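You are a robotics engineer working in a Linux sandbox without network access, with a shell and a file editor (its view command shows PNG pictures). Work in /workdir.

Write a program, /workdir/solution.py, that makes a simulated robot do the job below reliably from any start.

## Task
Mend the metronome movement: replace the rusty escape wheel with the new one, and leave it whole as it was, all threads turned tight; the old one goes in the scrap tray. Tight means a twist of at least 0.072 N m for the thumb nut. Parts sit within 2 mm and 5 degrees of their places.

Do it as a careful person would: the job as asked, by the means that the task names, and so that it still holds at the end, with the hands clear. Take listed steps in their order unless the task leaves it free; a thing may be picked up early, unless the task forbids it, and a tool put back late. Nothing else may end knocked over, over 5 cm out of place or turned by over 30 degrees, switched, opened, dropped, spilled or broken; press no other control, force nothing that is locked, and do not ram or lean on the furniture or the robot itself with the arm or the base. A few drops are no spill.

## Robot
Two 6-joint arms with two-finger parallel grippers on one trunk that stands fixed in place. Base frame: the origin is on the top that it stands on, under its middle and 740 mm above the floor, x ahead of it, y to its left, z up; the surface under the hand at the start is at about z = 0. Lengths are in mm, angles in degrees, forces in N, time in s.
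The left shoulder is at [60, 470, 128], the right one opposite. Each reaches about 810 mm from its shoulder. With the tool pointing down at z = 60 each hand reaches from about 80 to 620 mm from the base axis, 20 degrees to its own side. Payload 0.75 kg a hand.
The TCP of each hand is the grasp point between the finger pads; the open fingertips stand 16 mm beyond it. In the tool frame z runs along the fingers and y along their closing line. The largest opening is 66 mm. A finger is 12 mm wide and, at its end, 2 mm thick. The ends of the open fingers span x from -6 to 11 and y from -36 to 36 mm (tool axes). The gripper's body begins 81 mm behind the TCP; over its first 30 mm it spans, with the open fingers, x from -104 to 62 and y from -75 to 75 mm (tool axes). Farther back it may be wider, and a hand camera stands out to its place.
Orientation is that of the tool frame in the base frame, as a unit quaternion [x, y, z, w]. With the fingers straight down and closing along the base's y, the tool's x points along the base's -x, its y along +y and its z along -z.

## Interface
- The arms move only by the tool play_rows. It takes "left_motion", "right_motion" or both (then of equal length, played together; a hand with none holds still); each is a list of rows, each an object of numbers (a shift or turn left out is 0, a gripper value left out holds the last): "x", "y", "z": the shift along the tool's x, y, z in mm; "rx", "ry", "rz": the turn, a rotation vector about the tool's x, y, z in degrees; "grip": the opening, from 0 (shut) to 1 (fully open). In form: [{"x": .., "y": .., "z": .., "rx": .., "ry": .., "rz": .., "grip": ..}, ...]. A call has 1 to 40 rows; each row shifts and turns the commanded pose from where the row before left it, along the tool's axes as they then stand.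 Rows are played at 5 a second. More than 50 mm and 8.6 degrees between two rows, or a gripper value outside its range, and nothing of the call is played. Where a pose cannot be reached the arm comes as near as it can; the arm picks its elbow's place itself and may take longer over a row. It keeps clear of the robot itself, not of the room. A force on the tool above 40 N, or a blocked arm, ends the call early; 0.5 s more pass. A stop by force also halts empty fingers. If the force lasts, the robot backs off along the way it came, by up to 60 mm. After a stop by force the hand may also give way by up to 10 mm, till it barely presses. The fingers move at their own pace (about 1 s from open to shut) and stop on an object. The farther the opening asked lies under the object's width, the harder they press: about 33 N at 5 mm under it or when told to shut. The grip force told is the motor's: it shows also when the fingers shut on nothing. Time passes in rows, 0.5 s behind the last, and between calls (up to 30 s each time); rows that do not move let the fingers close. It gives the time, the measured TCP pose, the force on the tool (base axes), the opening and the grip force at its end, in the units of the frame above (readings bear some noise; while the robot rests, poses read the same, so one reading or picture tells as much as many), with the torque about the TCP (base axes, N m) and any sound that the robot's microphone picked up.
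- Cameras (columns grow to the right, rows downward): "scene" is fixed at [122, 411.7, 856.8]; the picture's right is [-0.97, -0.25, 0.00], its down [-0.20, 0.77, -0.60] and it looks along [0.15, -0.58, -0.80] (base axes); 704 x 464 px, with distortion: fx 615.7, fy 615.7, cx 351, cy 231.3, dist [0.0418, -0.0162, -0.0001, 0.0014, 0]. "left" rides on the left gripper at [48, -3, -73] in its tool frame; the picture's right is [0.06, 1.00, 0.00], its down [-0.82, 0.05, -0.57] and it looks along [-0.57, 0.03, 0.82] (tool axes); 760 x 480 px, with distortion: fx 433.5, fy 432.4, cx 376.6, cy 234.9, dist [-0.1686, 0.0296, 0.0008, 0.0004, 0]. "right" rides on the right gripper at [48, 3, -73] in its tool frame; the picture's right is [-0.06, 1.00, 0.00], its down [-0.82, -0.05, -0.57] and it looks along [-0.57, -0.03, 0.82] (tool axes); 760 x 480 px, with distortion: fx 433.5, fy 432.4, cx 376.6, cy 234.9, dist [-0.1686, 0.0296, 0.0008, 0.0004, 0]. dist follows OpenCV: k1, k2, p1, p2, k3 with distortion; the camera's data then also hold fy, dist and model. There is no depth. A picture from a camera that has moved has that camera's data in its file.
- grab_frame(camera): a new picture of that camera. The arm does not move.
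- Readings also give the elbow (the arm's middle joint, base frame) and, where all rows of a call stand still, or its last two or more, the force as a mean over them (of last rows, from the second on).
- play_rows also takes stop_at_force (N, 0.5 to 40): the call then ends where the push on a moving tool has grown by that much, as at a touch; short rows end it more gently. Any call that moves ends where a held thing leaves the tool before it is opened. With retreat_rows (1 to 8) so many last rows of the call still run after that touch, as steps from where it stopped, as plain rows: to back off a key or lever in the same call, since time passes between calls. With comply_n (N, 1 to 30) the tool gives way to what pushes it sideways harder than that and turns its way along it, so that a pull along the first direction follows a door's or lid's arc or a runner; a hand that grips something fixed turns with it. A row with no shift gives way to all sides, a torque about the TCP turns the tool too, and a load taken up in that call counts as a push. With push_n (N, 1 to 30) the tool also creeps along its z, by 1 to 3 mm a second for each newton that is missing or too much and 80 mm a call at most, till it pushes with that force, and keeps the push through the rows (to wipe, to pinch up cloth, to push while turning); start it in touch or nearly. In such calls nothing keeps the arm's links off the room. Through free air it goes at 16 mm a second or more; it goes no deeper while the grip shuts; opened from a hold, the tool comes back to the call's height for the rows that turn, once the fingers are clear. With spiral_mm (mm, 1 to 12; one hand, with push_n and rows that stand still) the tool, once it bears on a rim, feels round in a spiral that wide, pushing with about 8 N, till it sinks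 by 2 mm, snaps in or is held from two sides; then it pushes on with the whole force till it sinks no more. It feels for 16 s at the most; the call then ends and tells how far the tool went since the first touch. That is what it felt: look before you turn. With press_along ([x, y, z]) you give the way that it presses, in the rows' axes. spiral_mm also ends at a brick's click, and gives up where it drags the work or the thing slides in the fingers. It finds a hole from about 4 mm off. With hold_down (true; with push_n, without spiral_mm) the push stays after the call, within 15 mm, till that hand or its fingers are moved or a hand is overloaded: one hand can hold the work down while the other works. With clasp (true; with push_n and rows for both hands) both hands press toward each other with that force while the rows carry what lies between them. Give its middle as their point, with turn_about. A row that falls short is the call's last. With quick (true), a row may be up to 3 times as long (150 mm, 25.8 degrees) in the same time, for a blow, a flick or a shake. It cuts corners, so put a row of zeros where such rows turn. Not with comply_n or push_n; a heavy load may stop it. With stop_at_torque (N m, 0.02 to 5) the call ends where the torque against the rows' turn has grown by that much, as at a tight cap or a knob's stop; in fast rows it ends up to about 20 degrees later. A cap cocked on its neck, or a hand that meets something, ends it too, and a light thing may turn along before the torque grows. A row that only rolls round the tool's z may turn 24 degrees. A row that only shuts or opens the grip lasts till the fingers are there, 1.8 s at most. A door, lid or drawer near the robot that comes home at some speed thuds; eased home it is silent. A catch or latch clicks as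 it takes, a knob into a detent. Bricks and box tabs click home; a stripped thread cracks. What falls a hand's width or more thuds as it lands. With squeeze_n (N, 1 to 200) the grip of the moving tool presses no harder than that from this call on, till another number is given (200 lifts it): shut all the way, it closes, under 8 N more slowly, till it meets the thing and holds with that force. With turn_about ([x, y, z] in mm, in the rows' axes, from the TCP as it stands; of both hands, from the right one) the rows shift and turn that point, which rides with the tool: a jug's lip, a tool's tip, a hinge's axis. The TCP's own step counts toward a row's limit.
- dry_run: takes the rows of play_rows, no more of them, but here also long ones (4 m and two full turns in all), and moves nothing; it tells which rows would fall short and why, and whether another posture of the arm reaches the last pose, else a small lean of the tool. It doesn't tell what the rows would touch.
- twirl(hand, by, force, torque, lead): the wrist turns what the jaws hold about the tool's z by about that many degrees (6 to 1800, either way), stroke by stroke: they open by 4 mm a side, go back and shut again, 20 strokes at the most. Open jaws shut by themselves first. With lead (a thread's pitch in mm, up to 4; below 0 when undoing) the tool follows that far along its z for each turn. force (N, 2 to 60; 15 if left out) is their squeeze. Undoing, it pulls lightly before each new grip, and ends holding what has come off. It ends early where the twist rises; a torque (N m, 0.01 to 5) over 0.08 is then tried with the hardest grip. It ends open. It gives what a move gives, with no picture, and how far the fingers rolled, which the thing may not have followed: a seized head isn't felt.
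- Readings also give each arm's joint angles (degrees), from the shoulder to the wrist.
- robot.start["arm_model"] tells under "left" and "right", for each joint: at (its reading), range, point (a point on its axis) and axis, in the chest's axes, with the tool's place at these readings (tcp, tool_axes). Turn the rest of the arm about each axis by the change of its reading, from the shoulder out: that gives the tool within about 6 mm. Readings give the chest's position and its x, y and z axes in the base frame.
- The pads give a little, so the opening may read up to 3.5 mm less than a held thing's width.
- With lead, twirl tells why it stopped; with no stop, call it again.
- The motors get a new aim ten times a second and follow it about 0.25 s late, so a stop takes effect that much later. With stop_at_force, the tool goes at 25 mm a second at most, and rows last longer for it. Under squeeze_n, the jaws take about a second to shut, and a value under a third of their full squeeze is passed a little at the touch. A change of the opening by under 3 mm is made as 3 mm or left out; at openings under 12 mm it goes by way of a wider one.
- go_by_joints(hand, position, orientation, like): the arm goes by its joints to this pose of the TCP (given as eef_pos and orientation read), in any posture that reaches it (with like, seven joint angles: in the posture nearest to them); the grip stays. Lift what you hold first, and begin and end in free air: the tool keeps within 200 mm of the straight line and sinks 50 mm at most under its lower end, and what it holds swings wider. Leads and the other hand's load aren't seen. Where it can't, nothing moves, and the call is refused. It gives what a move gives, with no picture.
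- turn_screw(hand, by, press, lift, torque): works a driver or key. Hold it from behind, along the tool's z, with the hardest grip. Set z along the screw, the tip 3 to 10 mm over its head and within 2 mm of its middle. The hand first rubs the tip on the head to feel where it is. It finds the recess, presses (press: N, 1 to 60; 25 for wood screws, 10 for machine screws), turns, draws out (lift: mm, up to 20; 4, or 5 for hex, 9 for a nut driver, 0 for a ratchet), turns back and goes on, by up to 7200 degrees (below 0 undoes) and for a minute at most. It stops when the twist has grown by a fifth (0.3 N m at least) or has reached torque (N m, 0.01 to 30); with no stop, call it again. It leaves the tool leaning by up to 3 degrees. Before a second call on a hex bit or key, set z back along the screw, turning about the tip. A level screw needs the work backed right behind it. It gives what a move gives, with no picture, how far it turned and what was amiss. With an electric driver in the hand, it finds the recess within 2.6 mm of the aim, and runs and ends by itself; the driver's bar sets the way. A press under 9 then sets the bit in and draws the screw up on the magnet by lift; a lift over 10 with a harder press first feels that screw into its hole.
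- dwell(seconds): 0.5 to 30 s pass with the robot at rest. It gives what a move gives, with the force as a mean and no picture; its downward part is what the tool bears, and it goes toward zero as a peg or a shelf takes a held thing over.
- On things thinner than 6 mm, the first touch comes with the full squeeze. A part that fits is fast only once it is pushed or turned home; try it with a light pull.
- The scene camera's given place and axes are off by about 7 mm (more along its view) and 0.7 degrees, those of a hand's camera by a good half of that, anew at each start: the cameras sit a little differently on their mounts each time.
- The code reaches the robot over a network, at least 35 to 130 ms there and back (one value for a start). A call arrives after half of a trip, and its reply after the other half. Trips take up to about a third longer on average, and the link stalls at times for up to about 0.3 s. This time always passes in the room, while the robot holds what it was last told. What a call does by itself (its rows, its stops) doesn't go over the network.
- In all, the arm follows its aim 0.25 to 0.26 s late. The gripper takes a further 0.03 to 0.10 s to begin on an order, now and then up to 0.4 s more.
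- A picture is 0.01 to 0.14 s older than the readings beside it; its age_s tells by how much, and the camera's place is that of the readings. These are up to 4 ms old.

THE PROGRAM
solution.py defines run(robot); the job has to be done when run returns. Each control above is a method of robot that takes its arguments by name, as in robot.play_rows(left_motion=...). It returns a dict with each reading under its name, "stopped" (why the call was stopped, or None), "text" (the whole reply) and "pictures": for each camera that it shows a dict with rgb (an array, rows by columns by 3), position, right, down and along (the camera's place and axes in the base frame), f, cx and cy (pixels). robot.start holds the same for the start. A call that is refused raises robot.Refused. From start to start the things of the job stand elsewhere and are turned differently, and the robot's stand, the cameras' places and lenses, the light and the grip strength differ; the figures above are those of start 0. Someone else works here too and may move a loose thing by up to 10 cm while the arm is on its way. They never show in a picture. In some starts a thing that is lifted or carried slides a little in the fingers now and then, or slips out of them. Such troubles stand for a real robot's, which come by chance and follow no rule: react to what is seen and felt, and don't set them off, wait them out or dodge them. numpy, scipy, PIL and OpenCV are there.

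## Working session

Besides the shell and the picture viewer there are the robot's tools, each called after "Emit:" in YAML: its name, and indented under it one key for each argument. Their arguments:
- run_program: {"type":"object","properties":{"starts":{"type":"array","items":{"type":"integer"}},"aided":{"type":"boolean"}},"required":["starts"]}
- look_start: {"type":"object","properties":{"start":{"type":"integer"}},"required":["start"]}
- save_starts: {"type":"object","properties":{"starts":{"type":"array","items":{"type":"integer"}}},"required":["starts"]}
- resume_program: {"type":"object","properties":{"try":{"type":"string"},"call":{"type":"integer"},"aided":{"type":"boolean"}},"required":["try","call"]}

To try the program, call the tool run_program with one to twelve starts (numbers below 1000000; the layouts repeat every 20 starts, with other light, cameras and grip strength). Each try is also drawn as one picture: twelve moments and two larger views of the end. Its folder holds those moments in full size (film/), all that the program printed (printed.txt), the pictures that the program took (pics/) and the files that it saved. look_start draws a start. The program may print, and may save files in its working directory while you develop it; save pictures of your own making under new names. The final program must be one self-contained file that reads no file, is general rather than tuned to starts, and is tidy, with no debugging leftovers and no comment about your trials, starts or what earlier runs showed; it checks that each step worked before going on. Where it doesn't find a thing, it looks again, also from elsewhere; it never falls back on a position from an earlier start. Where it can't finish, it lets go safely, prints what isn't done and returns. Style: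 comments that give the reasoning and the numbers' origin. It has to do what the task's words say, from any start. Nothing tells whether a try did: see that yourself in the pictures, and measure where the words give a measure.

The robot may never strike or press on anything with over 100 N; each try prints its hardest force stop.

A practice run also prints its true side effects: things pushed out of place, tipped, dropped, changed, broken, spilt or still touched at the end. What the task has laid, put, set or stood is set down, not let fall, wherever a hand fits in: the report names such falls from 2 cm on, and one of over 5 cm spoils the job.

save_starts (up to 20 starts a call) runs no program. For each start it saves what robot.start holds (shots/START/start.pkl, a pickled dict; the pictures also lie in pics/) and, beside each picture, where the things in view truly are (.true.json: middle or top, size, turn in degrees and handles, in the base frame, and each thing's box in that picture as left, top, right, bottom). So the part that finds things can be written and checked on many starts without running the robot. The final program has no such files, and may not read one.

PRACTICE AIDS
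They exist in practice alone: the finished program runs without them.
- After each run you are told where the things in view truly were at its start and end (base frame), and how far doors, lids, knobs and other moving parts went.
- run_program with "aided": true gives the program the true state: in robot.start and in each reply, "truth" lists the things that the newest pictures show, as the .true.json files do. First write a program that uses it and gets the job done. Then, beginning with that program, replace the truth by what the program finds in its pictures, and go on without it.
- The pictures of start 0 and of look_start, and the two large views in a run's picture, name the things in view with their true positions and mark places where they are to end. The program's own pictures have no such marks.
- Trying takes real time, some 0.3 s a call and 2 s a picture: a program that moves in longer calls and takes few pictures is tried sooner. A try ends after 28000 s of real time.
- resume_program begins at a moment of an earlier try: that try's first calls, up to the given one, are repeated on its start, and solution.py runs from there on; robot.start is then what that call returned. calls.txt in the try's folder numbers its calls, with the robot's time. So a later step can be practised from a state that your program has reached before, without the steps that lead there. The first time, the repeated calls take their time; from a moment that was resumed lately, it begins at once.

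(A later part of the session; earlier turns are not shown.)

```bash
cd /workdir && cat parts/25_shapes.py parts/40_find.py
```

```text
# --------------------------------------------------------------------------------------
# The things' shapes, measured in close pictures. The movement's frame has its origin on the
# table under the middle of its base, y along its length toward the two nuts that stand side by side.
# --------------------------------------------------------------------------------------

BOARD = 13.0                            # height of the workboard's top
PLATE_FOOT, PLATE_TOP = 58.0, 59.9
NUT_FOOT, NUT_RADIUS, NUT_HEIGHT = 60.0, 7.36, 11.0
STUD_TOP, PIN_TOP = 69.0, 62.0          # of the nuts' studs, and of the pins that the wheels turn on
WHEEL_FOOT, WHEEL_HEIGHT = 33.0, 24.0
TRAY_FLOOR, TRAY_RIM = 4.0, 20.0
STUDS = [(-18.95, -38.84), (-21.0, 38.24), (21.0, 38.24)]
ESCAPE, CENTRE, BARREL = (4.0, -18.78), (-6.03, -3.25), (0.0, 20.3)     # the arbors
KNOB, KNOB_HALF, KNOB_TOP = (13.08, 5.4), 6.75, 74.0
OUTLINE = [(-27, -45.5), (12.3, -45.5), (27, -30.75), (27, 45.5), (-27, 45.5)]


def box(x, y, half_x, half_y):
    return [(x - half_x, y - half_y), (x + half_x, y - half_y), (x + half_x, y + half_y), (x - half_x, y + half_y)]


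def frame_shape():
    shape = Shape((0, 0, 55))
    base = box(0, 0, 41.7, 59.6)
    shape.outline(base, 30, 2.5).solid([(*c, z) for c in base for z in (BOARD, 30)])
    shape.prism(OUTLINE, 30, 32.1, 2)
    for x, y in STUDS:
        shape.cylinder(x, y, 3.7, 32.1, PLATE_FOOT - 0.2).cylinder(x, y, 2, PLATE_FOOT, STUD_TOP - 1.5, ())
    for x, y in (ESCAPE, CENTRE, BARREL):
        shape.cylinder(x, y, 1.5, WHEEL_FOOT, PIN_TOP - 1.2, ())
    shape.cylinder(*CENTRE, 14.1, 46.5, 49.2, (1,)).cylinder(*CENTRE, 3.4, 49.2, 56.9)
    return shape.cylinder(*BARREL, 16, 33, 45.1, (1,)).cylinder(*BARREL, 3.3, 45.1, 56.9)


def wheel_shape():
    """A tube that carries a disc with 24 teeth and 4 windows. Its origin is the middle of its foot."""
    def polar(r, degrees):
        return r * np.cos(np.radians(degrees)), r * np.sin(np.radians(degrees))
    under, top = 18.1, 20.8
    shape = Shape((0, 0, top)).cylinder(0, 0, 3.3, 0, under, (0,)).cylinder(0, 0, 11.4, under, top, ())
    teeth = [polar(r, 15 * k + a) for k in range(24) for r, a in ((11.6, 0.2), (12.4, 2.2), (12.4, 6.8), (11.6, 8.8))]
    shape.outline(teeth, under).outline(teeth, top)
    for window in range(45, 360, 90):
        corners = [polar(5.35, window)] + [polar(9.15, window + a) for a in range(-30, 31, 15)]
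        shape.outline(corners, under, 0.8).outline(corners, top, 0.8)
    return shape.cylinder(0, 0, 4.4, top, WHEEL_HEIGHT).circle(0, 0, 1.6, WHEEL_HEIGHT)


def tray_shape():
    """Its origin is the middle of its underside. Its rounded corners are left out."""
    shape = Shape((0, 0, TRAY_RIM)).solid([(*c, z) for c in box(0, 0, 47, 37) for z in (0, TRAY_FLOOR)])
    for side in (-1, 1):
        for wall in (box(48 * side, 0, 0.5, 38), box(0, 38 * side, 48, 0.5)):
            shape.solid([(*c, z) for c in wall for z in (0, TRAY_RIM - 1)])
        for x, y, z in ((48.2, 38.2, 1.4), (48.6, 38.6, 18.7), (47, 37, TRAY_RIM), (46.5, 36.5, 5.3)):
            shape.line((side * x, -33, z), (side * x, 33, z), 2.5).line((-43, side * y, z), (43, side * y, z), 2.5)
    return shape


def plate_shape():
    """Its origin is on its underside."""
    top, knob = PLATE_TOP - PLATE_FOOT, KNOB_TOP - PLATE_FOOT
    shape = Shape((0, 0, top)).prism(OUTLINE, 0, top).prism(box(*KNOB, KNOB_HALF, KNOB_HALF), top, knob)
    shape.outline([(9.61, -35.53), (20.88, -25.7), (20.88, -7.77), (9.61, -7.77)], top)
    for x, y in (ESCAPE, CENTRE, BARREL):
        shape.circle(x, y, 2.15, top)
    return shape.circle(*KNOB, 2, knob + 0.2)


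def nut_shape():
    """Its origin is the middle of its underside."""
    shape = Shape((0, 0, NUT_HEIGHT)).cylinder(0, 0, NUT_RADIUS, 0, NUT_HEIGHT, (1,))
    return shape.circle(0, 0, 2.06, NUT_HEIGHT)


def finger_shape(width):
    """The fingers' outlines as their own camera sees them, in the tool's frame."""
    shape = Shape((0, 0, 16))
    for side, flare in ((-1, 15.4), (1, 16.8)):
        def at(x, y, z):
            return x, side * (width / 2 + y), z
        shape.line(at(8.7, 1.65, 16), at(14.7, flare, -15)).line(at(-1.2, -0.15, 16), at(-19.9, 5.2, -35))
        shape.line(at(8.7, -0.15, 16), at(-1.2, -0.15, 16), 0.5).line(at(8.7, 0.05, 16), at(8.7, 1.45, 16), 0.3)
    return shape


def finger_solids(width):
    shape = Shape()
    for side in (-1, 1):
        shape.solid([(x, side * (width / 2 + y), z) for x, y, z in (
            (9.2, -0.4, 16.5), (-1.7, -0.4, 16.5), (9.2, 2.2, 16.5), (-1.7, 2.2, 16.5),
            (25, 3, -60), (25, 42, -60), (-30, 7, -60), (-30, 42, -60))])
    return shape


def hand_points(width):
    """Points on the fingers' outer edges, and on the camera and the gripper's body."""
    edges = [np.linspace((x0, side * (width / 2 + 1.7), 16), (x1, side * (width / 2 + 25), -35), 12)
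             for side in (-1, 1) for x0, x1 in ((8.7, 18.6), (3.7, 0), (-1.2, -20))]
    bulk = [(x, y, -55) for x in (45, 70) for y in (-25, 0, 25)]
    bulk += [(x, y, -81) for x in (-104, -20, 62) for y in (-75, 0, 75)]
    return np.vstack(edges), np.array(bulk, float)


FRAME, PLATE, NUT, WHEEL, TRAY = frame_shape(), plate_shape(), nut_shape(), wheel_shape(), tray_shape()


# --------------------------------------------------------------------------------------
# Finding things: colour suggests places, and the wire model decides.
# --------------------------------------------------------------------------------------

CELL = 2.0                              # mm
# The ground that is searched: from the trunk's foot to as far ahead as the hands reach.
GROUND = np.stack(np.meshgrid(np.arange(100, 500, CELL), np.arange(-450, 450, CELL), BOARD, indexing="ij"), -1)[:, :, 0]


def blurred(image, sigma):
    return cv2.GaussianBlur(np.float32(image), (0, 0), sigma)


def tints(picture):
    """Log green, log red over green and log green over blue. The last two hardly change with the
    light: board 0 and 0.1, wood 0.15 and 0.3, brass 0.25 and 0.8, tray 1 and 0.1, rust 0.4 and 0.35."""
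    red, green, blue = np.moveaxis(blurred(picture.log, 1.0), 2, 0)
    return green, red - green, green - blue


def brass(picture):
    _, redness, yellowness = tints(picture)
    return (yellowness > 0.52) & (redness < 0.48)


def red(picture):
    _, redness, yellowness = tints(picture)
    return (redness > 0.7) & (yellowness < 0.3)


def rust(picture):
    light, redness, yellowness = tints(picture)
    return (np.abs(redness - 0.48) < 0.24) & (np.abs(yellowness - 0.38) < 0.2) & (light < np.median(light))


def knurled(picture):
    """The nuts are as grey as the board, but have edges that run all ways."""
    xx, xy, yy = (blurred(v, 4.0) for v in picture.tensor)
    return (xx + yy) / 2 - np.hypot((xx - yy) / 2, xy) > (0.6 * picture.EDGE) ** 2


def from_above(picture, image):
    """The image laid on the ground, and which cells the picture shows from within half a metre."""
    points = GROUND.reshape(-1, 3)
    shown = np.linalg.norm(points - picture.eye[:3, 3], axis=1) < 500
    shown[shown] = picture.shows(points[shown])
    shown = cv2.erode(np.uint8(shown).reshape(GROUND.shape[:2]), np.ones((7, 7))) > 0
    return picture.sample(np.float32(image), picture.project(points).reshape(*shown.shape, 2)), shown


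def bare_board(picture):
    """Which cells are seen as bare board, and which as something else. The board is the smooth,
    light, greenish grey that fills most of any view near the movement."""
    gx, gy = (cv2.Sobel(blurred(picture.log.mean(axis=2), 1.2), cv2.CV_32F, *d) / 8 for d in ((1, 0), (0, 1)))
    cells, shown = from_above(picture, np.dstack([*tints(picture), cv2.dilate(np.hypot(gx, gy), np.ones((3, 3)))]))
    grey = shown & (cells[..., 1] < 0.09) & (cells[..., 2] < 0.25)
    if grey.sum() < 500:
        return grey & False, grey & False
    usual = np.median(cells[grey], axis=0)
    tint = np.linalg.norm(cv2.medianBlur(cells, 3)[..., 1:3] - usual[1:3], axis=2)
    bare = (tint < 0.1) & (np.abs(cells[..., 0] - usual[0]) < 0.7) & (cells[..., 3] < 0.015 + 1.5 * usual[3])
    return shown & bare, shown & ~bare


class Thing:
    """Something to look for. cue marks the pixels that may show it, share is the least part of its
    edges that must be found, tilts are the ways in which it can lie, and turns the turns about its
    axis that look different."""

    def __init__(self, name, shape, cue, radius, share, turns, tilts=(0,)):
        self.name, self.shape, self.cue, self.radius = name, shape, cue, radius
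        self.share, self.turns, self.tilts = share, turns, tilts
        self.pose = None

    @property
    def middle(self):
        return carry(self.pose, self.shape.pivot)

    def suspects(self, picture):
        """Points on the ground behind patches of the thing's colour and size, the likeliest first."""
        cells, shown = from_above(picture, picture.mask(self.cue))
        size = self.radius / CELL
        patch = blurred(cells * shown, 0.6 * size) - blurred(cells * shown, 1.5 * size)
        peaks = (patch > 0.13) & (patch == cv2.dilate(patch, np.ones((int(2 * size) | 1,) * 2)))
        return GROUND[peaks][np.argsort(-patch[peaks])]

    def coloured(self, pictures, T):
        """The part of the shape's edge points at which the pictures have the thing's colour."""
        values = [picture.mask(self.cue)[v, u] for picture in pictures
                  for u, v in picture.visible(self.shape, T)[1].round().astype(int)]
        return np.sum(values) / max(len(values), 1)

    def credible(self, pictures, fit):
        """Enough of it is in view, it is not under the table, and it has its colour."""
        return (fit.shown > 0.2 * len(self.shape.points) * len(pictures) and self.shape.lowest(fit.T) > -5
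                and self.coloured(pictures, fit.T) > 0.3)

    def guesses(self, picture, point, tilt, ground):
        """Poses at rest at this ground height, in the picture's line of sight to the point."""
        for turn in self.turns if tilt == 0 else range(0, 360, 20):
            T = spin(turn) @ pose(rotation((0, tilt, 0)))
            T[2, 3] = ground - self.shape.lowest(T)
            middle = carry(T, self.shape.pivot)
            yield shift(*(picture.ground(picture.project(point[None]), middle[2])[0] - middle)) @ T

    def recognise(self, pictures, point, grounds, tilt, sigma, mm):
        """The best fit within about mm of the point. The first picture sifts the guesses."""
        first = pictures[0]
        starts = [start for ground in grounds for guess in self.guesses(first, point, tilt, ground)
                  for start in first.slides(self.shape, guess, mm, 3)]
        fits = [refine([first], self.shape, T, sigma, (5, 3)) for T in starts if self.coloured([first], T) > 0.2]
        fits = [refine(pictures, self.shape, fit.T, sigma) for fit in sorted(fits, key=lambda fit: -fit.score)[:12]]
        fit = best([fit for fit in fits if self.credible(pictures, fit)] + [NO_FIT])
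        if tilt and fit.shown:
            fit = best(refine(pictures, self.shape, fit.T @ spin(turn), sigma) for turn in self.turns)
        return fit
```

```bash
cd /workdir && cat parts/30_arm.py
```

```text
# --------------------------------------------------------------------------------------
# The arm: its geometry, its friction, and where it truly is.
# --------------------------------------------------------------------------------------

OPENING = 66.0                          # mm between the open fingers
TIP = 16.0                              # mm from the TCP to the fingertips
PAD = np.array([3.0, 0.0, 12.0])        # the middle of the pads' ends, which hold the small parts
DOWN = np.diag([-1.0, 1.0, -1.0])       # fingers down, closing along y


def hand(point, yaw, pitch=0.0):
    """The tool pointing down. At yaw 0 its camera is on the near side, and it closes along y; a
    pitch about that line raises the camera's side."""
    return pose(rotation((0, 0, yaw)) @ rotation((0, pitch, 0)) @ DOWN, point)


def tilt(T):
    return angle_between(T[:3, 2], UP)


class Trouble(Exception):
    """A step did not work."""


class Chain:
    """Kinematics of one arm in the base frame, from the start's arm model."""

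    JOINTS = [0, 1, 3, 4, 5, 6]         # the third of the seven readings belongs to no joint

    def __init__(self, model, chest):
        self.at, self.range, points, axes = (
            np.array(model[key], float)[self.JOINTS] for key in ("at", "range", "point", "axis"))
        self.points, self.axes = points + chest, unit(axes)
        self.end = pose(Rotation.from_matrix(np.transpose(model["tool_axes"])).as_matrix(),
                        np.add(model["tcp"], chest))

    def links(self, q):
        """A point on each joint's axis, the axes, and the tool's pose."""
        T, points, axes = np.eye(4), [], []
        for R, p, a in zip(rotation(self.axes * (q - self.at)[:, None]), self.points, self.axes):
            points.append(carry(T, p))
            axes.append(T[:3, :3] @ a)
            T = T @ pose(R, p - R @ p)
        return np.array(points), np.array(axes), T @ self.end

    def tool(self, q):
        return self.links(q)[2]

    def gap(self, q, goal):
        """The way from the tool to the goal, and the Jacobian, in mm and degrees."""
        points, axes, T = self.links(q)
        J = np.c_[np.radians(np.cross(axes, T[:3, 3] - points)), axes].T
        return offset(goal @ inverse(T), T[:3, 3]), J

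    def solve(self, goal, q):
        for _ in range(30):
            miss, J = self.gap(q, goal)
            if np.abs(miss).max() < 1e-3:
                return q
            step = np.linalg.lstsq(J, miss, rcond=None)[0]
            q = q + step * min(1, 20 / np.abs(step).max())
        return None

    def joints(self, coarse, tool):
        """The joint angles are told to 0.1 degrees, a millimetre at the tool; the told pose
        refines them. Each reading is weighed by its rounding and noise."""
        miss, J = self.gap(coarse, tool)
        scatter = np.repeat([0.07, 0.05], 3)
        A = np.vstack([J / scatter[:, None], np.eye(6) / 0.03])
        return coarse + np.linalg.lstsq(A, np.r_[miss / scatter, np.zeros(6)], rcond=None)[0]

    def sag(self, q):
        """Degrees by which the wrist's two joints bend, unread, under the hand's weight."""
        points, axes, T = self.links(q)
        weights = [(4.4, (points[4] + points[5]) / 2), (6.9, carry(T, (-8, 0, -85)))]     # N, mm
        torque = sum(np.cross(centre - points[4], -weight * UP) for weight, centre in weights) / 1000
        return (axes @ torque) * (0, 0, 0, 0.5, 0.33, 0)                                  # degrees per N m


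class Friction:
    """A joint stays put while its aim is within a band about it, but for a slow creep toward the
    aim. Every moving call scatters the aims by about a millimetre at the tool, so a joint that
    slips lands coarsely, while one that only creeps can be steered finely. The middle and width
    of each band are learnt from every free move by a Kalman filter."""

    CREEP = np.array([12.0, 25.0, 13.0, 10.0, 9.0, 15.0])           # s, time constants
    BAND = np.array([0.16, 0.8, 0.6, 0.3, 0.35, 0.3])               # degrees, usual half widths
    SCATTER = np.array([0.06, 0.15, 0.2, 0.13, 0.17, 0.16])         # degrees, of the aims

    def __init__(self):
        self.middle, self.band = np.zeros(6), self.BAND.copy()
        self.cov = np.array([np.diag([0.3, 0.25 * b]) ** 2 for b in self.BAND])

    def doubt(self, degrees):
        self.cov[:, 0, 0] += np.square(degrees)

    def follow(self, q, aims, middle, band):
        for aim in aims:
            pull = aim - middle - q
            held = np.clip(pull, -band, band)
            q = q + pull - held + held * 0.2 / self.CREEP            # a row lasts 0.2 s
        return q

    def learn(self, before, aims, after):
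        aims = list(aims) + [aims[-1]] * 3                          # the pause behind the last row
        travel = np.abs(np.diff([before] + aims, axis=0)).sum(axis=0).max()
        self.doubt(self.SCATTER * (0.1 + 0.1 * np.sqrt(travel)))
        expected, *others = (self.follow(before, aims, self.middle + a, self.band + b)
                             for a, b in ((0, 0), (0.05, 0), (0, 0.05)))
        H = np.transpose([(other - expected) / 0.05 for other in others])
        spread = np.einsum("jab,jb->ja", self.cov, H)
        shaken = min(travel / 10, 1)
        total = np.sum(H * spread, axis=1) + self.SCATTER ** 2 * (H[:, 0] ** 2 + shaken ** 2) + 0.015 ** 2
        surprise = np.clip(after - expected, -2.5 * np.sqrt(total), 2.5 * np.sqrt(total))
        gain = spread / total[:, None]
        self.middle = self.middle + gain[:, 0] * surprise
        self.band = np.clip(self.band + gain[:, 1] * surprise, 0.5 * self.BAND, 1.6 * self.BAND)
        self.cov = self.cov - gain[:, :, None] * spread[:, None, :]


class Calibration:
    """Where the hand, its camera and the movement truly are: an iterated Kalman filter on the
    joints' zero errors, the camera's seat, the base's height and tilt, the movement's place (it
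    stands loose on the board), the front plate's play on its studs, and a small rest that holds
    only near the present posture. The priors are the errors that the robot's description gives."""

    JOINTS, SEAT, BASE, PLACE, PLAY, REST = np.s_[0:6, 6:12, 12:15, 15:18, 18:21, 21:27]
    REST_SIGMA = np.array([0.3, 0.3, 0.4, 0.12, 0.12, 0.1])
    PIVOT = np.array([0.0, 0.0, TIP])

    def __init__(self, chain, camera):
        self.chain, self.camera = chain, camera
        self.x = np.zeros(27)
        self.cov = np.diag(np.r_[0.01, 0.8, 0.8, 3, 1.5, 3.5, 4, 4, 5, 0.4, 0.5, 0.3,
                                 1.5, 0.05, 0.05, 20, 20, 6, 0.1, 0.1, 0.1, self.REST_SIGMA] ** 2)
        self.last = None

    def base(self, x=None):
        return nudge(np.r_[0, 0, (self.x if x is None else x)[self.BASE], 0])

    def place(self, x=None, which=PLACE):
        east, north, yaw = (self.x if x is None else x)[which]
        return shift(east, north) @ spin(yaw)

    def jolt(self, mm, degrees, which=PLACE):
        """The movement, or the plate on it, may have slid by about this much."""
        self.cov[which, which] += np.diag([mm, mm, degrees]) ** 2

    def tool(self, q, x=None):
        x = self.x if x is None else x
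        T = self.base(x) @ self.chain.tool(q + x[self.JOINTS] + self.chain.sag(q))
        return nudge(x[self.REST], carry(T, self.PIVOT)) @ T

    def mount(self, x=None):
        return nudge((self.x if x is None else x)[self.SEAT], self.PIVOT) @ self.camera

    def eye(self, q, x=None):
        return self.tool(q, x) @ self.mount(x)

    def solve(self, goal, q):
        """The joint readings at which the tool is truly at the goal, or None."""
        goal = inverse(nudge(self.x[self.REST], carry(goal, self.PIVOT)) @ self.base()) @ goal
        q = self.chain.solve(goal, q)
        return None if q is None else q - self.x[self.JOINTS] - self.chain.sag(q)

    def moved(self, q):
        """The rest is forgotten over some 60 mm or 60 degrees."""
        T = self.chain.tool(q)
        if self.last is not None:
            keep = np.ones_like(self.x)
            keep[self.REST] = np.exp(-(norm(offset(inverse(self.last) @ T)) / 60) ** 2)
            self.x = self.x * keep
            self.cov = self.cov * np.outer(keep, keep)
            self.cov[self.REST, self.REST] += np.diag(self.REST_SIGMA ** 2 * (1 - keep[-1] ** 2))
        self.last = T

    def slopes(self, miss, x):
        here = miss(x)
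        return here, np.transpose([(here - miss(x + 0.01 * e)) / 0.01 for e in np.eye(len(x))])

    def spread(self, expected, pivot):
        """The standard deviations of a shape's expected pose in the camera, in the shape's axes."""
        back = inverse(expected(self.x))
        H = self.slopes(lambda x: offset(back @ expected(x), pivot), self.x)[1]
        return np.sqrt(np.diag(H @ self.cov @ H.T))

    def learn(self, expected, fit, pivot, floor):
        """Takes in a fit of a shape whose pose in the camera should be expected(x). No fit is
        trusted beyond floor (mm and degrees), as the wire models are not perfect."""
        noise = np.linalg.inv(fit.info + 1e-4 * np.eye(6)) + np.diag(np.square(floor))
        x = self.x
        for _ in range(3):
            miss, H = self.slopes(lambda x: offset(inverse(expected(x)) @ fit.T, pivot), x)
            gain = self.cov @ H.T @ np.linalg.inv(H @ self.cov @ H.T + noise)
            x = self.x + gain @ (miss + H @ (x - self.x))
        self.x, self.cov = x, self.cov - gain @ H @ self.cov


class Arm:
    """One arm. Poses are those of the true tool, in the base frame as this arm reckons it."""

    def __init__(self, robot, side):
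        self.robot, self.side = robot, side
        self.chain = Chain(robot.start["arm_model"][side], robot.start["chest position"])
        self.friction = Friction()
        self.seated = self.trained = False      # whether its camera's seat, and all else, is calibrated
        self.read(robot.start)
        self.command = self.reading
        # The two arms are mirror images. A roll counts anticlockwise from above, like a yaw.
        self.sense = -np.sign(self.chain.axes[5] @ self.chain.end[:3, 2])
        shot = robot.start["pictures"][side]
        axes = Rotation.from_matrix(np.transpose([shot["right"], shot["down"], shot["along"]]))
        self.calibration = Calibration(self.chain, inverse(self.reading) @ pose(axes.as_matrix(), shot["position"]))

    def read(self, reply):
        def value(name):
            return reply[f"{self.side}_{name}"]
        self.reading = pose(Rotation.from_quat(value("orientation")).as_matrix(), value("eef_pos"))
        self.q = self.chain.joints(np.array(value("joint angles"))[Chain.JOINTS], self.reading)
        self.width = value("grip_width")
        self.reply = reply

    @property
    def tool(self):
        return self.calibration.tool(self.q)

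    @property
    def eye(self):
        return self.calibration.eye(self.q)

    @property
    def roll(self):
        return self.sense * self.q[5]

    @property
    def place(self):
        return self.calibration.place()

    def solve(self, goal, margin=10):
        """The usual posture (elbow up, wrist not flipped) for a goal, or None if it is out of reach."""
        local = inverse(self.calibration.base()) @ goal
        way = local[:3, 3] - 200 * local[:3, 2] - self.chain.points[0]       # shoulder to wrist
        now = self.chain.points[4] - self.chain.points[0]
        turn = wrap(heading(way) - heading(now)) * self.chain.axes[0, 2]
        q = np.array([self.chain.at[0] + turn, 20, 80, 0, 80, 0])
        q[5] = -self.sense * heading((inverse(self.chain.tool(q)) @ local)[:2, 0])
        q = self.calibration.solve(goal, q)
        if q is None:
            return None
        q[5] = wrap(q[5])
        # A straight elbow cannot be steered, and a straight wrist would spin about.
        inside = np.all((q > self.chain.range[:, 0] + margin) & (q < self.chain.range[:, 1] - margin))
        return q if inside and q[2] > 2.7 * margin and q[4] > 12 + margin else None

    def bearing(self, point):
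        return heading(point - self.chain.points[0])

    def spare(self, point):
        """mm by which the arm could stretch farther, with the upright hand's TCP at the point."""
        _, shoulder, elbow, _, wrist, _ = self.chain.points
        goal = point + norm(self.chain.end[:3, 3] - wrist) * UP
        return norm(elbow - shoulder) + norm(wrist - elbow) - norm(goal - shoulder)

    def yaw_for(self, point, roll):
        """The upright hand's yaw at the point when the last joint stands at this roll."""
        q = self.solve(hand(point, self.bearing(point)), margin=2)
        if q is None:
            raise Trouble("a place is out of reach")
        return self.bearing(point) + roll - self.sense * q[5]

    def leaned(self, goal, pivot, outward, sideways=0.0):
        """The goal, leaned about the pivot so that the fingers point away from the shoulder."""
        return nudge(np.r_[0, 0, 0, rotation((0, 0, self.bearing(pivot))) @ (sideways, -outward, 0)], pivot) @ goal

    def within_reach(self, goal, pivot=None):
        """The goal, leaned outward about the pivot as little as the arm's reach allows, or None."""
        pivot = goal[:3, 3] if pivot is None else pivot
        options = (self.leaned(goal, pivot, lean) for lean in range(0, 31, 3))
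        return next((T for T in options if self.solve(T) is not None), None)

    def toward(self, goal, **options):
        """Moves to the goal, leaning if it must."""
        goal = self.within_reach(goal)
        if goal is None:
            raise Trouble("a place is out of reach")
        self.move(goal, **options)

    def viewing(self, point, height, turn=0.0, back=0.2):
        """A pose at this height from which the camera sees the point, or None. The camera looks
        forward by 35 degrees, so the hand stays back by a share of its height."""
        goal = hand((*point[:2], height), self.bearing(point) + turn) @ shift(back * (height - point[2]))
        return self.within_reach(goal, point)

    def rows(self, aims):
        """One row for each aim (joint angles)."""
        rows = []
        for aim in aims:
            T = self.chain.tool(aim)
            step = offset(inverse(self.command) @ T)
            if np.abs(step).max() < 0.06:       # the robot takes so small a row for standing still
                step = np.zeros(6)
            rows.append(dict(zip(("x", "y", "z", "rx", "ry", "rz"), step.tolist())))
            self.command = self.command @ nudge(step)
        return rows

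    def send(self, rows, **options):
        """Plays the rows; False if they ended at a torque that was asked for."""
        try:
            self.read(self.robot.play_rows(**{f"{self.side}_motion": rows}, **options))
        except self.robot.Refused as refusal:
            self.command = self.reading
            raise Trouble(f"a move was refused: {refusal}")
        stopped = self.reply["stopped"]
        log("play", self.side, len(rows), "t", self.reply["t"], "pos", self.tool[:3, 3], "w", self.width, odd(self.reply))
        if stopped or "commanded pose is now" in self.reply["text"]:
            self.command = self.reading
            self.friction.doubt(0.4)
        if stopped and "torque grew" not in stopped:
            raise Trouble(stopped)
        return not stopped

    def open(self, width):
        self.send([{"grip": float(min(width / OPENING, 1))}])

    def shut(self, newtons):
        self.send([{"grip": 0.0}], squeeze_n=newtons)

    def play(self, aims, width=None, free=True, **options):
        """free: nothing is touched on the way, so that the move tells about the friction."""
        for first in range(0, len(aims), 40):
            before, part = self.q, aims[first:first + 40]
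            rows = self.rows(part)
            if width is not None:
                rows[0]["grip"] = float(min(width / OPENING, 1))
            if not self.send(rows, **options):
                return False
            if free:
                self.friction.learn(before, part, self.q)
        return True

    def line(self, goal, speed):
        """Joint angles, row by row, along a straight line to the goal, easing in and out."""
        end, start = self.solve(goal, margin=2), self.tool
        if end is None:
            raise Trouble("a place is out of reach")
        # The easing's top speed is 1.5 times its mean; a row may turn by 8.6 degrees.
        turn = (end - self.q) @ self.chain.links((self.q + end) / 2)[1]
        count = int(np.ceil(1.5 * max(norm(goal[:3, 3] - start[:3, 3]) / speed * 5, norm(turn) / 6))) + 1
        path = []
        for s in np.arange(1, count + 1) / count:
            s = s * s * (3 - 2 * s)
            q = self.q + s * (end - self.q)
            between = pose(self.calibration.tool(q)[:3, :3], (1 - s) * start[:3, 3] + s * goal[:3, 3])
            straight = self.calibration.solve(between, q)
            path.append(q if straight is None else straight)
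        return path

    def move(self, goal, speed=120, width=None, **options):
        """A straight move at up to speed mm/s. Each joint's aim leads by its band, and ends in
        the band's middle, so that the arm then stands still."""
        path = self.line(goal, speed)
        way = np.clip((path[-1] - self.q) / (0.3 * self.friction.band), -1, 1)
        steps = np.diff([self.q] + path, axis=0)
        leads = [np.where(np.abs(step) > 0.02, np.sign(step), way) for step in steps]
        for k in range(1, len(leads)):
            leads[k] = np.where(np.abs(steps[k]) > 0.02, leads[k], leads[k - 1])
        aims = [q + self.friction.middle + lead * self.friction.band for q, lead in zip(path, leads)]
        return self.play(aims + aims[-1:] + [path[-1] + self.friction.middle], width, **options)

    def miss(self, goal, point):
        """How far a point of the tool is from its goal, and the turn that is missing."""
        return offset(goal @ inverse(self.tool), carry(self.tool, point))

    def levers(self, q, point):
        """mm that a point of the tool moves for each joint's degree."""
        points, axes, T = self.chain.links(q)
        return np.radians(np.cross(axes, carry(T, point) - points)).T

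    def settle(self, goal, across=0.4, along=0.8, point=(0, 0, TIP), tries=24):
        """Small pushes until a point of the tool is within these bounds of its goal. The wrist's
        joints only stick or jump, so they are pushed only when well off, and the three big
        joints make up for them. Each call ends at rest, so any may be the last."""
        end = self.calibration.solve(goal, self.q)
        friction, nearest = self.friction, np.inf
        for count in range(tries):
            miss = self.miss(goal, point)
            nearest = min(nearest, max(norm(miss[:2]) - across, abs(miss[2]) - along))
            if count == 8 and nearest > 1.8:
                raise Trouble("something is in the hand's way")
            slack = 1 + max(count - 6, 0) / 10
            if end is None or (norm(miss[:2]) < across * slack and abs(miss[2]) < along * slack
                               and norm(miss[3:]) < (0.45 + across / 2) * slack):
                break
            step = end - self.q
            step[3:] *= np.abs(step[3:]) > 0.25 + across / 4
            J = self.levers(self.q, point)
            step[:3] = np.linalg.solve(J[:, :3], miss[:3] - J[:, 3:] @ step[3:])
            # A short push overshoots by about as much as it exceeds the band.
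            lead = 0.8 * friction.band * np.clip(step / (0.06, 0.12, 0.15, 0.1, 0.1, 0.1), -1, 1) + 0.6 * step
            self.play([self.q + friction.middle + lead] * 2 + [self.q + friction.middle + step])
        log("settle", count, miss)

    def raised(self, goal, mm):
        """The goal, raised by the shoulder's joint alone."""
        q = self.calibration.solve(goal, self.q)
        q[1] += mm / self.levers(q, (0, 0, TIP))[2, 1]
        return self.calibration.tool(q)

    def sink(self, height, press=2.0):
        """Lowers the TCP to this height with the shoulder's joint alone, which strays least. False
        if something holds it up although the aim lies press mm deeper than friction asks; pressing
        harder would make the elbow give way, and the tool slide outward."""
        friction, start, extra = self.friction, self.q.copy(), 0.0
        per_mm = np.eye(6)[1] / -self.levers(start, (0, 0, TIP))[2, 1]
        while True:
            left, before = self.tool[2, 3] - height, self.tool[2, 3]
            if left < 0.5 or extra > press:
                return left < 0.5
            here = np.where(per_mm != 0, self.q, start) + friction.middle
            lead = np.sign(per_mm) * friction.band + extra * per_mm
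            ramp = [here + lead + s * min(left, 4) * per_mm for s in (0.25, 0.5, 0.75, 1, 1)]
            self.play(ramp + [here + min(left, 4) * per_mm], free=False)
            log("sink", left, extra, before - self.tool[2, 3])
            sunk = before - self.tool[2, 3]
            if sunk < (0.6 * min(left, 4) if extra < press else 0.4):
                extra += 2.0

    def twist(self, centre, roll, pace=22, press=0.0, **options):
        """Turns the last joint to this roll, by pace degrees a row. The wrist keeps the pads' middle,
        which lies off that joint's axis, on the upright line through centre; press is in degrees of
        the shoulder. False if a torque ended it."""
        friction, q, aims = self.friction, self.q.copy(), []
        J = self.levers(q, PAD)[:2, 3:5]
        bias = friction.middle + (0, press, 0, 0, 0, 0)
        for q[5] in np.linspace(q[5], self.sense * roll, int(abs(roll - self.roll) / pace) + 3)[1:]:
            step = np.linalg.solve(J, (centre - carry(self.calibration.tool(q), PAD))[:2])
            q[3:5] += step
            aims.append(q + bias + np.r_[0, 0, 0, 0.5 * friction.band[3:5] * np.clip(step / 0.1, -1, 1), 0])
        return self.play(aims + [q + bias], quick=pace > 8, **options)

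    def look(self, blockers=()):
        self.calibration.moved(self.q)
        shot = self.robot.grab_frame(camera=self.side)["pictures"][self.side]
        if not self.seated:
            self.find_fingers(Picture(shot, self.eye))
        return Picture(shot, self.eye, [(finger_solids(self.width), self.tool), *blockers])

    def find_fingers(self, picture):
        """Calibrates the camera's seat, which may be 15 mm off, on the fingers that it sees."""
        fingers, calibration = finger_shape(self.width), self.calibration
        fit = best(locate([picture], fingers, self.tool @ shift(z=z), (4, 4, 5, 0.5, 0.5, 0.3), 16)
                   for z in range(-18, 19, 3))
        log("seat", fit.share)
        if fit.share > 0.8:
            calibration.learn(lambda x: picture.eye @ inverse(calibration.mount(x)), fit, fingers.pivot,
                              (0.05, 0.05, 0.2, 0.2, 0.2, 0.2))
            self.seated = True
```

```bash
cd /workdir && cat parts/50_bench.py
```

```text
# --------------------------------------------------------------------------------------
# The bench: what is where, and how a hand gets about, looks, picks up and puts down.
# --------------------------------------------------------------------------------------

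TRAVEL = 122.0      # TCP height at which the fingertips clear the metronome's case, the tallest thing
HOVER = 105.0       # the highest that the TCP must stand upright over the movement
UPRIGHT = 12.0      # degrees within which a part counts as standing; a wheel tips at 11


class Part(Thing):
    """A part that comes out of the movement. home is its place there, and tip the height of the pin
    that it goes on. The pads hold it at its point grip, across width, with squeeze; over the
    movement the hand has one of the yaws."""

    def __init__(self, *thing, home, tip, grip, width, squeeze, yaws, fitted=True):
        super().__init__(*thing)
        self.home, self.tip, self.grip = np.array(home, float), tip, np.array(grip, float)
        self.width, self.squeeze, self.yaws = width, squeeze, yaws
        self.round = len(self.tilts) > 1
        # While it is on its pin: how far above its home it sits, and how it is turned.
        self.fitted, self.lift, self.turn = fitted, 0.0, 0.0
        self.failed = []                    # directions of the fingers' closing line in picks that failed

    def grasp(self, yaw, pitch=0.0):
        """The tool's pose that holds it, with the fingertips 2 mm clear of what it lies on."""
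        tool = hand(carry(self.pose, self.grip), yaw, pitch) @ shift(*-PAD)
        lowest = carry(tool, hand_points(self.width)[0])[:, 2].min()
        return shift(z=max(self.shape.lowest(self.pose) + 2 - lowest, 0)) @ tool


class Bench:
    """The things, the arm that is at work, and what it holds."""

    def __init__(self, robot):
        self.robot = robot
        self.arms = [Arm(robot, side) for side in ("left", "right")]
        self.held = self.hold = None            # the held part, and its pose in the tool's frame
        # The nuts are gripped clear of the plate, the wheels by their rims at the one yaw (and its
        # opposite) that leaves the fingers room, and the plate by its square knob.
        self.nuts = [Part(f"thumb nut {k + 1}", NUT, knurled, 9, 0.6, [0], (0, 90), home=(*stud, NUT_FOOT),
                          tip=STUD_TOP, grip=(0, 0, 8), width=14.5, squeeze=15, yaws=range(0, 360, 15))
                     for k, stud in enumerate(STUDS)]
        self.plate = Part("the front plate", PLATE, brass, 38, 0.6, range(0, 360, 12), home=(0, 0, PLATE_FOOT),
                          tip=STUD_TOP, grip=(*KNOB, 9), width=13.5, squeeze=30, yaws=(0, 180, 90, -90))
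        self.old, self.new = (
            Part(name, WHEEL, cue, 12, 0.53, np.arange(0, 90, 7.5), (0, 66, 160), home=(*ESCAPE, WHEEL_FOOT), tip=PIN_TOP,
                 grip=(0, 0, 19), width=23, squeeze=20, yaws=(-65, 115), fitted=cue is rust)
            for name, cue in (("the rusty wheel", rust), ("the new wheel", brass)))
        self.parts = [*self.nuts, self.plate, self.old, self.new]
        self.tray = Thing("the scrap tray", TRAY, red, 48, 0.52, range(0, 180, 12))
        self.movement = Thing("the movement", FRAME, brass, 45, 0.58, range(0, 360, 12))
        self.around = (self.arms[0].tool[:3, 3] + self.arms[1].tool[:3, 3]) / 2 * (1, 1, 0)

    # ---- Getting about

    def clear(self):
        """The TCP height for going across. A held part, which may slip, is carried just high enough
        to clear the nuts and the plate's knob."""
        if not self.held:
            return TRAVEL
        tool = self.arm.tool
        return KNOB_TOP + 7 + tool[2, 3] - self.held.shape.lowest(tool @ self.hold)

    def travel(self, goal, width=None):
        """Up, across and down to the goal."""
        arm, clear = self.arm, self.clear()
        if goal is None:
            raise Trouble("a place is out of reach")
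        self.rise()
        if goal[2, 3] < clear - 6:
            arm.toward(shift(z=clear - goal[2, 3]) @ goal, speed=200, width=width)
        arm.move(goal, 120 if goal[2, 3] < clear - 6 else 200, width)

    def rise(self):
        arm, clear = self.arm, self.clear()
        if arm.tool[2, 3] < clear - (3 if self.held else 10):
            arm.toward(shift(z=clear - arm.tool[2, 3]) @ arm.tool)

    def park(self):
        """High and to its own side, out of the other arm's way and view."""
        self.travel(hand((300, np.copysign(330, self.arm.chain.points[0, 1]), 250), 0), OPENING)

    def use(self, arm):
        """Changes arms. Each reckons places a little differently; the movement ties the two together."""
        if arm is not self.arm:
            self.park()
            known, self.arm = self.movement.pose, arm
            self.find_movement()
            for thing in (self.tray, *self.parts):
                if thing.pose is not None and known is not None:
                    thing.pose = arm.place @ inverse(known) @ thing.pose

    def arm_for(self, *needs):
        """The arm that best meets all the needs, else the one that best meets the first. A need is a
        point, and the mm by which the upright hand may fall short of it and lean instead. With 6 mm
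        to spare the elbow is bent enough for fine moves."""
        def spare(arm, needs):
            return min(min(arm.spare(point) + slack for point, slack in needs), 40)
        able = [arm for arm in self.arms if spare(arm, needs) > 6]
        return max(able or self.arms, key=lambda arm: spare(arm, needs if able else needs[:1]) + 15 * (arm is self.arm))

    def seat(self, part, x=None):
        """A fitted part's pose in the movement."""
        play = self.arm.calibration.place(x, Calibration.PLAY) if part is self.plate else np.eye(4)
        return play @ shift(*part.home + part.lift * UP) @ spin(part.turn)

    def assembly(self, *without):
        """The shape of the movement as it now is."""
        shape = FRAME
        for part in self.parts:
            if part.fitted:
                part.pose = self.arm.place @ self.seat(part)
                if part not in without:
                    shape = shape.joined(part.shape, self.seat(part))
        return shape

    def things(self, but=None):
        """The shapes and poses of all that is known to stand about."""
        self.movement.shape = self.assembly(but)
        loose = [part for part in self.parts if not part.fitted and part is not self.held]
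        return [(thing.shape, thing.pose) for thing in [self.movement, self.tray, *loose]
                if thing is not but and thing.pose is not None]

    def roomiest(self, options, part):
        """Of (cost, tool pose) the reachable pose that leaves the hand most room, up to 10 mm."""
        things = self.things(part)
        fingers, bulk = hand_points(part.width + 9)
        scored = []
        for cost, goal in options:
            q = None if goal is None else self.arm.solve(goal)
            if q is not None:
                points = carry(goal, np.vstack([fingers, bulk]))
                room = min(shape.distance(carry(inverse(T), points)) for shape, T in things)
                room = min(room, carry(goal, bulk)[:, 2].min() - BOARD, 10)
                if room > -1:
                    scored.append((room - cost - abs(q[5]) / 90, room, goal))
        if not scored:
            raise Trouble(f"the hand cannot get at {part.name}")
        log("roomiest", part.name, len(scored), max(scored, key=lambda option: option[0])[:2])
        return max(scored, key=lambda option: option[0])[2]

    # ---- Looking

    def look(self, target=None, tag="m"):
        """A picture for finding the target; the held part is measured in it on the way."""
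        picture = self.arm.look()
        snap(self, picture, tag)
        if self.held:
            self.check_hold(picture)
            picture.blockers.append((self.held.shape, self.held.pose))
        picture.blockers += self.things(target)
        return picture

    def tour(self, target, centre):
        """Pictures from 200 mm up of the ground about the centre, in widening rings, and then again
        from another side."""
        for turn in (0, 55):
            for radius, count in ((0, 1), (110, 5), (230, 9)):
                ring = [centre + rotation((0, 0, turn + 360 * k / count)) @ (radius, 0, 0) for k in range(count)]
                for point in sorted(ring, key=self.arm.spare, reverse=True):
                    view = self.arm.viewing(np.r_[np.clip(point[0], 190, 430), point[1], BOARD], 200, turn, 0.55)
                    if view is not None and 130 < point[0] < 490:
                        self.travel(view, None if self.held else OPENING)
                        yield self.look(target, "tour")

    def find_movement(self):
        """Finds the movement from above, and at the first time calibrates the arm on it."""
        arm, movement = self.arm, self.movement
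        movement.pose = None
        for picture in self.tour(movement, self.around):
            for point in movement.suspects(picture)[:3] if arm.seated else ():
                fit = movement.recognise([picture], point, [BOARD], 0, (20, 20, 15, 4, 4, 8), 40)
                log("movement?", point, fit.share, fit.shown, fit.T[:3, 3])
                if fit.share > movement.share and fit.shown > 300:
                    arm.calibration.x[Calibration.PLACE] = *fit.T[:2, 3], heading(fit.T[:3, 0])
                    arm.calibration.jolt(20, 6)
                    self.learn(picture, fit, NO_FIT)
                    return self.overlook(2 if arm.trained else 5)
        raise Trouble("the movement is not to be seen")

    def overlook(self, count):
        """Close looks at the movement. Different rolls and leans tell the joints' errors apart."""
        arm = self.arm
        views = [(150, 20, 0, 0), (120, 110, 0, 0), (120, -70, 0, 0), (125, 0, 18, -8), (115, 50, 0, 12)]
        for height, turn, outward, sideways in views[:count]:
            middle = self.movement.middle
            view = hand((*middle[:2], height), arm.bearing(middle) + turn) @ shift(0.15 * (height - middle[2]))
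            self.travel(arm.within_reach(arm.leaned(view, middle, outward, sideways), middle))
            self.sight()
        arm.trained = True

    def expected(self, picture):
        """The movement's pose, as the picture would have it under a calibration x."""
        calibration, q, eye = self.arm.calibration, self.arm.q, picture.eye
        return lambda x: eye @ inverse(calibration.eye(q, x)) @ calibration.place(x)

    def learn(self, picture, frame, plate):
        """Takes in the fits of the frame and of the plate on it."""
        calibration, expected = self.arm.calibration, self.expected(picture)
        floor = (0.08, 0.08, 0.2, 0.12, 0.12, 0.06)
        calibration.learn(expected, frame, FRAME.pivot, floor)
        if plate.shown:
            calibration.learn(lambda x: expected(x) @ self.seat(self.plate, x), plate, PLATE.pivot, floor)
        self.movement.pose = self.arm.place
        self.around = self.movement.middle
        picture.eye = self.arm.eye

    def sight(self, part=None):
        """Looks at the movement, and so learns where the hand truly is beside it. A part in it
        whose height is in doubt is left out of the model and then measured."""
        arm = self.arm
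        picture = self.look(self.movement)
        shape, T, others = self.assembly(part), arm.place, picture.blockers
        picture.blockers = blockers = others + ([(part.shape, part.pose)] if part else [])
        sigma = np.maximum(2 * arm.calibration.spread(self.expected(picture), shape.pivot), (1, 1, 1, 0.5, 0.5, 0.5))
        fit = locate([picture], shape, T, sigma, 2 * sigma[:3].max())
        if fit.share < 0.62 and fit.shown > 80:
            fit = best([fit] + [locate([picture], shape, T @ nudge((0, 0, z, 0, 0, turn), shape.pivot),
                                       np.maximum(sigma, (8, 8, 2, 1, 1, 4)), 25)
                                for z in (-sigma[2], sigma[2]) for turn in (-6, 0, 6)])
        moved = offset(inverse(T) @ fit.T, shape.pivot)
        log("sight", fit.share, fit.shown, "sigma", sigma[:3], "moved", moved, "play", arm.calibration.x[Calibration.PLAY])
        if fit.shown > 80:
            if fit.share < 0.5:
                self.movement.pose = None
                raise Trouble("the movement is not where it was")
            if np.any(np.abs(moved) > 1.5 * sigma):
                arm.calibration.jolt(norm(moved[:2]), abs(moved[5]))
            plate = NO_FIT
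            if self.plate.fitted and part is not self.plate:
                frame, lid = self.assembly(part, self.plate), fit.T @ self.seat(self.plate)
                picture.blockers = blockers + [(frame, fit.T)]
                plate = refine([picture], PLATE, lid, (1, 1, 1, 0.5, 0.5, 1), (4, 3, 2, 2))
                picture.blockers = blockers + [(PLATE, lid)]
                fit = refine([picture], frame, fit.T, (1, 1, 1, 0.5, 0.5, 1), (4, 3, 2, 2))
            self.learn(picture, fit, plate)
        picture.blockers = others
        if part:
            self.gauge(picture, part)
        self.assembly()

    def gauge(self, picture, part):
        """Measures how high a part sits on its pin. One picture cannot tell height from distance, so
        the part is taken to be on the pin's axis, but for some leeway across the view."""
        T = self.arm.place @ self.seat(part)
        across = unit(picture.eye[:3, 0] * (1, 1, 0))
        sigma = (0.5, 0.5, 3, 1, 1, 1) if part is self.plate else (0.15, 0.15, 3, 0.1, 0.1, 3)
        fit = best(refine([picture], part.shape, shift(*aside * across + z * UP) @ T @ spin(turn), sigma, (4, 3, 2, 2))
                   for z in (-2, 0, 2) for aside in (-0.7, 0, 0.7) for turn in (part.turns if part.round else [0]))
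        log("gauge", part.name, fit.share, fit.shown, offset(inverse(self.arm.place @ shift(*part.home)) @ fit.T))
        if fit.share < 0.45:
            part.pose, part.fitted = T, False
            raise Trouble(f"{part.name} is not on its pin")
        part.lift += (inverse(T) @ fit.T)[2, 3]
        if part.round:
            part.turn += heading((inverse(T) @ fit.T)[:3, 0])
        if part not in self.nuts:
            # On anything but its seat, a wheel or the plate would sit at least 2 mm higher.
            if part.lift > 1.5:
                part.pose, part.fitted = fit.T, False
                raise Trouble(f"{part.name} is not down on its seat")
            part.lift = 0.0

    def find(self, thing):
        """Finds a loose thing: first where it last was, then all about, with either arm."""
        centre = self.around if thing.pose is None else thing.middle
        if thing.pose is not None and self.examine(thing, centre):
            return
        for arm in [self.arm] + [arm for arm in self.arms if arm is not self.arm and not self.held]:
            self.use(arm)
            tried = []
            for picture in self.tour(thing, centre):
                for point in thing.suspects(picture)[:3]:
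                    if all(norm(point - other) > 25 for other in tried):
                        tried.append(point)
                        if self.examine(thing, point):
                            return
        raise Trouble(f"{thing.name} is not to be found")

    def examine(self, thing, point):
        """Two close looks at the point, from sides where the movement does not hide it. True if the
        thing is there."""
        arm, pictures = self.arm, []
        for turn in (40, -40, 100, -100, 150, -150):
            view = arm.viewing(point, TRAVEL + thing.radius, turn)
            if view is None or len(pictures) == 2:
                continue
            back = inverse(arm.place)
            aim, eye = carry(back, [point + 5 * UP]), carry(back, (view @ arm.calibration.mount())[:3, 3])
            self.things(thing)
            if self.movement.shape.distance(aim) < 8 or not self.movement.shape.hides(aim, eye, 5)[0]:
                self.travel(view, None if self.held else OPENING)
                pictures.append(self.look(thing, "examine"))
        if not pictures:
            return False
        ring = point + 5 * UP + rotation(np.outer(range(0, 360, 30), UP)) @ (thing.radius, 0, 0)
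        pictures.sort(key=lambda picture: -np.sum(picture.shows(ring)))
        fit = self.identify(thing, pictures, point)
        log("examined", thing.name, point, fit.share, fit.shown, fit.T[:3, 3], tilt(fit.T), heading(fit.T[:3, 0]), thing.coloured(pictures, fit.T))
        others = [nut for nut in self.nuts if nut is not thing] if thing in self.nuts else []
        if fit.share < thing.share or any(norm(nut.middle - carry(fit.T, NUT.pivot)) < 9 for nut in others):
            return False
        thing.pose = fit.T
        if thing in self.parts:
            at = inverse(arm.place) @ fit.T
            miss = at[:3, 3] - thing.home
            if norm(miss[:2]) < 2.5 and miss[2] < (5.5 if thing in self.nuts else 1.5) and tilt(at) < UPRIGHT:
                thing.fitted, thing.lift = True, max(miss[2], 0) * (thing in self.nuts)
        return True

    def identify(self, thing, pictures, point):
        """The best fit of the thing near the point: as it last lay, or in any way that it can lie, on
        the board, the table, the tray's floor or a level of the movement."""
        upright, toppled = (5, 5, 2, 0.5, 0.5, 6), (5, 5, 3, 8, 8, 6)
        grounds = [BOARD, 0, BOARD + TRAY_FLOOR] + [30, 45, PLATE_TOP] * (norm((point - self.around)[:2]) < 80)
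        fit = NO_FIT
        if thing.pose is not None:
            fit = locate(pictures, thing.shape, thing.pose, upright if tilt(thing.pose) < 3 else toppled, 20, 3)
            fit = fit if thing.credible(pictures, fit) else NO_FIT
        for lean in thing.tilts:
            # A wheel's disc alone, the wrong way up, matches up to 0.7 of the edges.
            if fit.share < (0.72 if len(thing.tilts) > 1 else thing.share + 0.1):
                fit = best([fit, thing.recognise(pictures, point, grounds, lean, toppled if lean else upright, 30)])
        return fit

    def free_spot(self, part, arms):
        """A point on the bare board, near the movement, with room for the part and the open fingers,
        that these arms reach. Room for the plate is kept while it is still to be parked."""
        bare, taken = np.zeros((2, *GROUND.shape[:2]), bool)
        points = GROUND.reshape(-1, 3)
        far = np.max([np.linalg.norm(points - arm.chain.points[0], axis=1) for arm in arms], axis=0)
        cost = np.where(far < 555, np.linalg.norm(points - self.around, axis=1) + 0.3 * far, np.inf)
        waiting = [self.plate] * (self.plate.fitted and self.old.fitted and part is not self.plate) + [part]
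        for count, picture in enumerate(self.tour(None, self.around)):
            seen = bare_board(picture)
            bare, taken = bare | seen[0], taken | seen[1]
            room = CELL * cv2.distanceTransform(np.uint8(bare & ~taken), cv2.DIST_L2, 5).ravel()
            for thing in waiting:
                size = 60 if thing is self.plate else 28
                costs = np.where(room > size, cost, np.inf)
                spot = points[costs.argmin()]
                if np.isfinite(costs.min()):
                    room = np.minimum(room, np.linalg.norm(points - spot, axis=1) - size)
                elif thing is part or count < 4:
                    break
            else:
                log("spot", part.name, count, spot)
                return spot
        raise Trouble(f"there is no room for {part.name}")

    # ---- Picking up and putting down

    def close(self, part):
        """Shuts the fingers on the part. They centre it, and square the plate's knob."""
        arm = self.arm
        arm.shut(part.squeeze)
        if not -3.5 < arm.width - part.width < 2:
            arm.open(part.width + 8)
            raise Trouble(f"the fingers missed {part.name}")
        hold = inverse(arm.tool) @ part.pose
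        self.held, self.hold, part.fitted = part, shift(y=-carry(hold, part.grip)[1]) @ hold, False
        self.closed = self.hold

    def check_hold(self, picture):
        """Measures the held part in the fingers."""
        part, tool = self.held, self.arm.tool
        if self.arm.width < part.width - 4:
            raise Trouble(f"{part.name} has slipped out")
        tight = locate([picture], part.shape, tool @ self.closed, (1, 1, 0.3, 0.5, 0.5, 3), 3)
        wide = locate([picture], part.shape, tool @ self.hold, (3, 3, 3, 6, 6, 3), 6, 3)
        log("hold", part.name, self.arm.width, "tight", tight.share, tight.shown, offset(inverse(tool @ self.closed) @ tight.T, part.grip), "wide", wide.share, offset(inverse(tool @ self.closed) @ wide.T, part.grip))
        part.pose = wide.T if wide.share > tight.share + 0.1 else tight.T
        self.hold = inverse(tool) @ part.pose

    def let_go(self):
        """Opens the fingers, and draws them back along their length."""
        arm, part = self.arm, self.held
        part.pose, self.held = arm.tool @ self.hold, None
        arm.open(part.width + 8)
        arm.toward(arm.tool @ shift(z=-24), speed=40)

    def pick(self, part):
        """Picks up a loose part that has just been found. A toppled one is taken across its level
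        diameter, with the hand leaning halfway toward it."""
        arm, leaning = self.arm, tilt(part.pose)
        along, turned = heading(part.pose[:3, 2]), heading(part.pose[:3, 0])
        if leaning > UPRIGHT and part.round:
            options = [(abs(pitch - min(leaning / 2, 36)) / 3, part.grasp(along + yaw, side * pitch))
                       for yaw, side in ((0, 1), (180, -1)) for pitch in (36, 30, 20, 10)]
        else:
            # A wheel goes in as the old one stood if it is taken at the yaw that it will be fitted with.
            yaws = [(2 * (k % 6 > 0), part.yaws[0] + 15 * k) for k in range(24)] if part.round else enumerate(part.yaws)
            options = [(cost + abs(pitch), part.grasp(turned + yaw, pitch))
                       for cost, yaw in yaws for pitch in (0, -4, -8, -16, -24)]
        # What spoilt a pick may be something unknown, such as a peg, so the next try comes from elsewhere.
        goal = self.roomiest([(cost + sum(8 * (T[:3, 1] @ line) ** 4 for line in part.failed), T) for cost, T in options], part)
        part.failed.append(goal[:3, 1])
        grasp = inverse(part.pose) @ goal
        self.travel(arm.within_reach(part.pose @ grasp @ shift(z=-32)), part.width + 9)
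        for back, speed in ((9, 60), (0, 30)):
            fit = locate([self.look(part, "pick")], part.shape, part.pose, (3, 3, 0.4, 0.4, 0.4, 3), 5, 3)
            log("pick", part.name, fit.share, fit.shown, offset(inverse(part.pose) @ fit.T))
            if fit.share < 0.42:
                raise Trouble(f"{part.name} is not where it was")
            part.pose = fit.T
            arm.move(part.pose @ grasp @ shift(z=-back), speed)
        arm.settle(part.pose @ grasp, 0.7, 0.8)
        self.close(part)
        part.failed.clear()
        self.look(None, "held")
        arm.toward(shift(z=15) @ arm.tool, speed=30, free=False)

    def standing(self, tool, point):
        """The tool's pose, turned from this one by 38 degrees at most (its body must clear the board),
        that stands the held part upright on the point."""
        T = tool @ self.hold
        T = pose(rotation(unit(np.cross(T[:3, 2], UP)) * min(tilt(T), 38))) @ T
        return shift(*point[:2] - T[:2, 3], point[2] - self.held.shape.lowest(T)) @ T @ inverse(self.hold)

    def above(self, points):
        """The tool's pose that holds the part 7 mm above the best of these points."""
        arm, options = self.arm, []
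        for k, point in enumerate(points):
            for yaw in range(0, 360, 20):
                upright = self.standing(hand(point, yaw), point)
                goal = arm.within_reach(shift(z=7) @ upright, point)
                if goal is not None:
                    turn = norm(rotvec(goal[:3, :3] @ arm.tool[:3, :3].T))
                    options.append((k / 4 + turn / 60 + angle_between(goal[:3, 2], upright[:3, 2]), goal))
        return self.roomiest(options, self.held)

    def carry_to(self, points, target=None):
        """Carries the held part across to above these points, and takes a picture."""
        goal = self.above(points)
        self.travel(self.arm.within_reach(shift(z=self.clear() - goal[2, 3]) @ goal))
        return self.look(target, "carry")

    def put(self, points):
        """Sets the held part down on one of the points, which it has been carried to."""
        arm, above = self.arm, self.above(points)
        arm.move(above, 100)
        arm.settle(above, 2, 3)
        arm.sink(above[2, 3] - 10, 1)
        self.let_go()

    def set_down(self, spot):
        self.carry_to([spot])
        self.put([spot])
```

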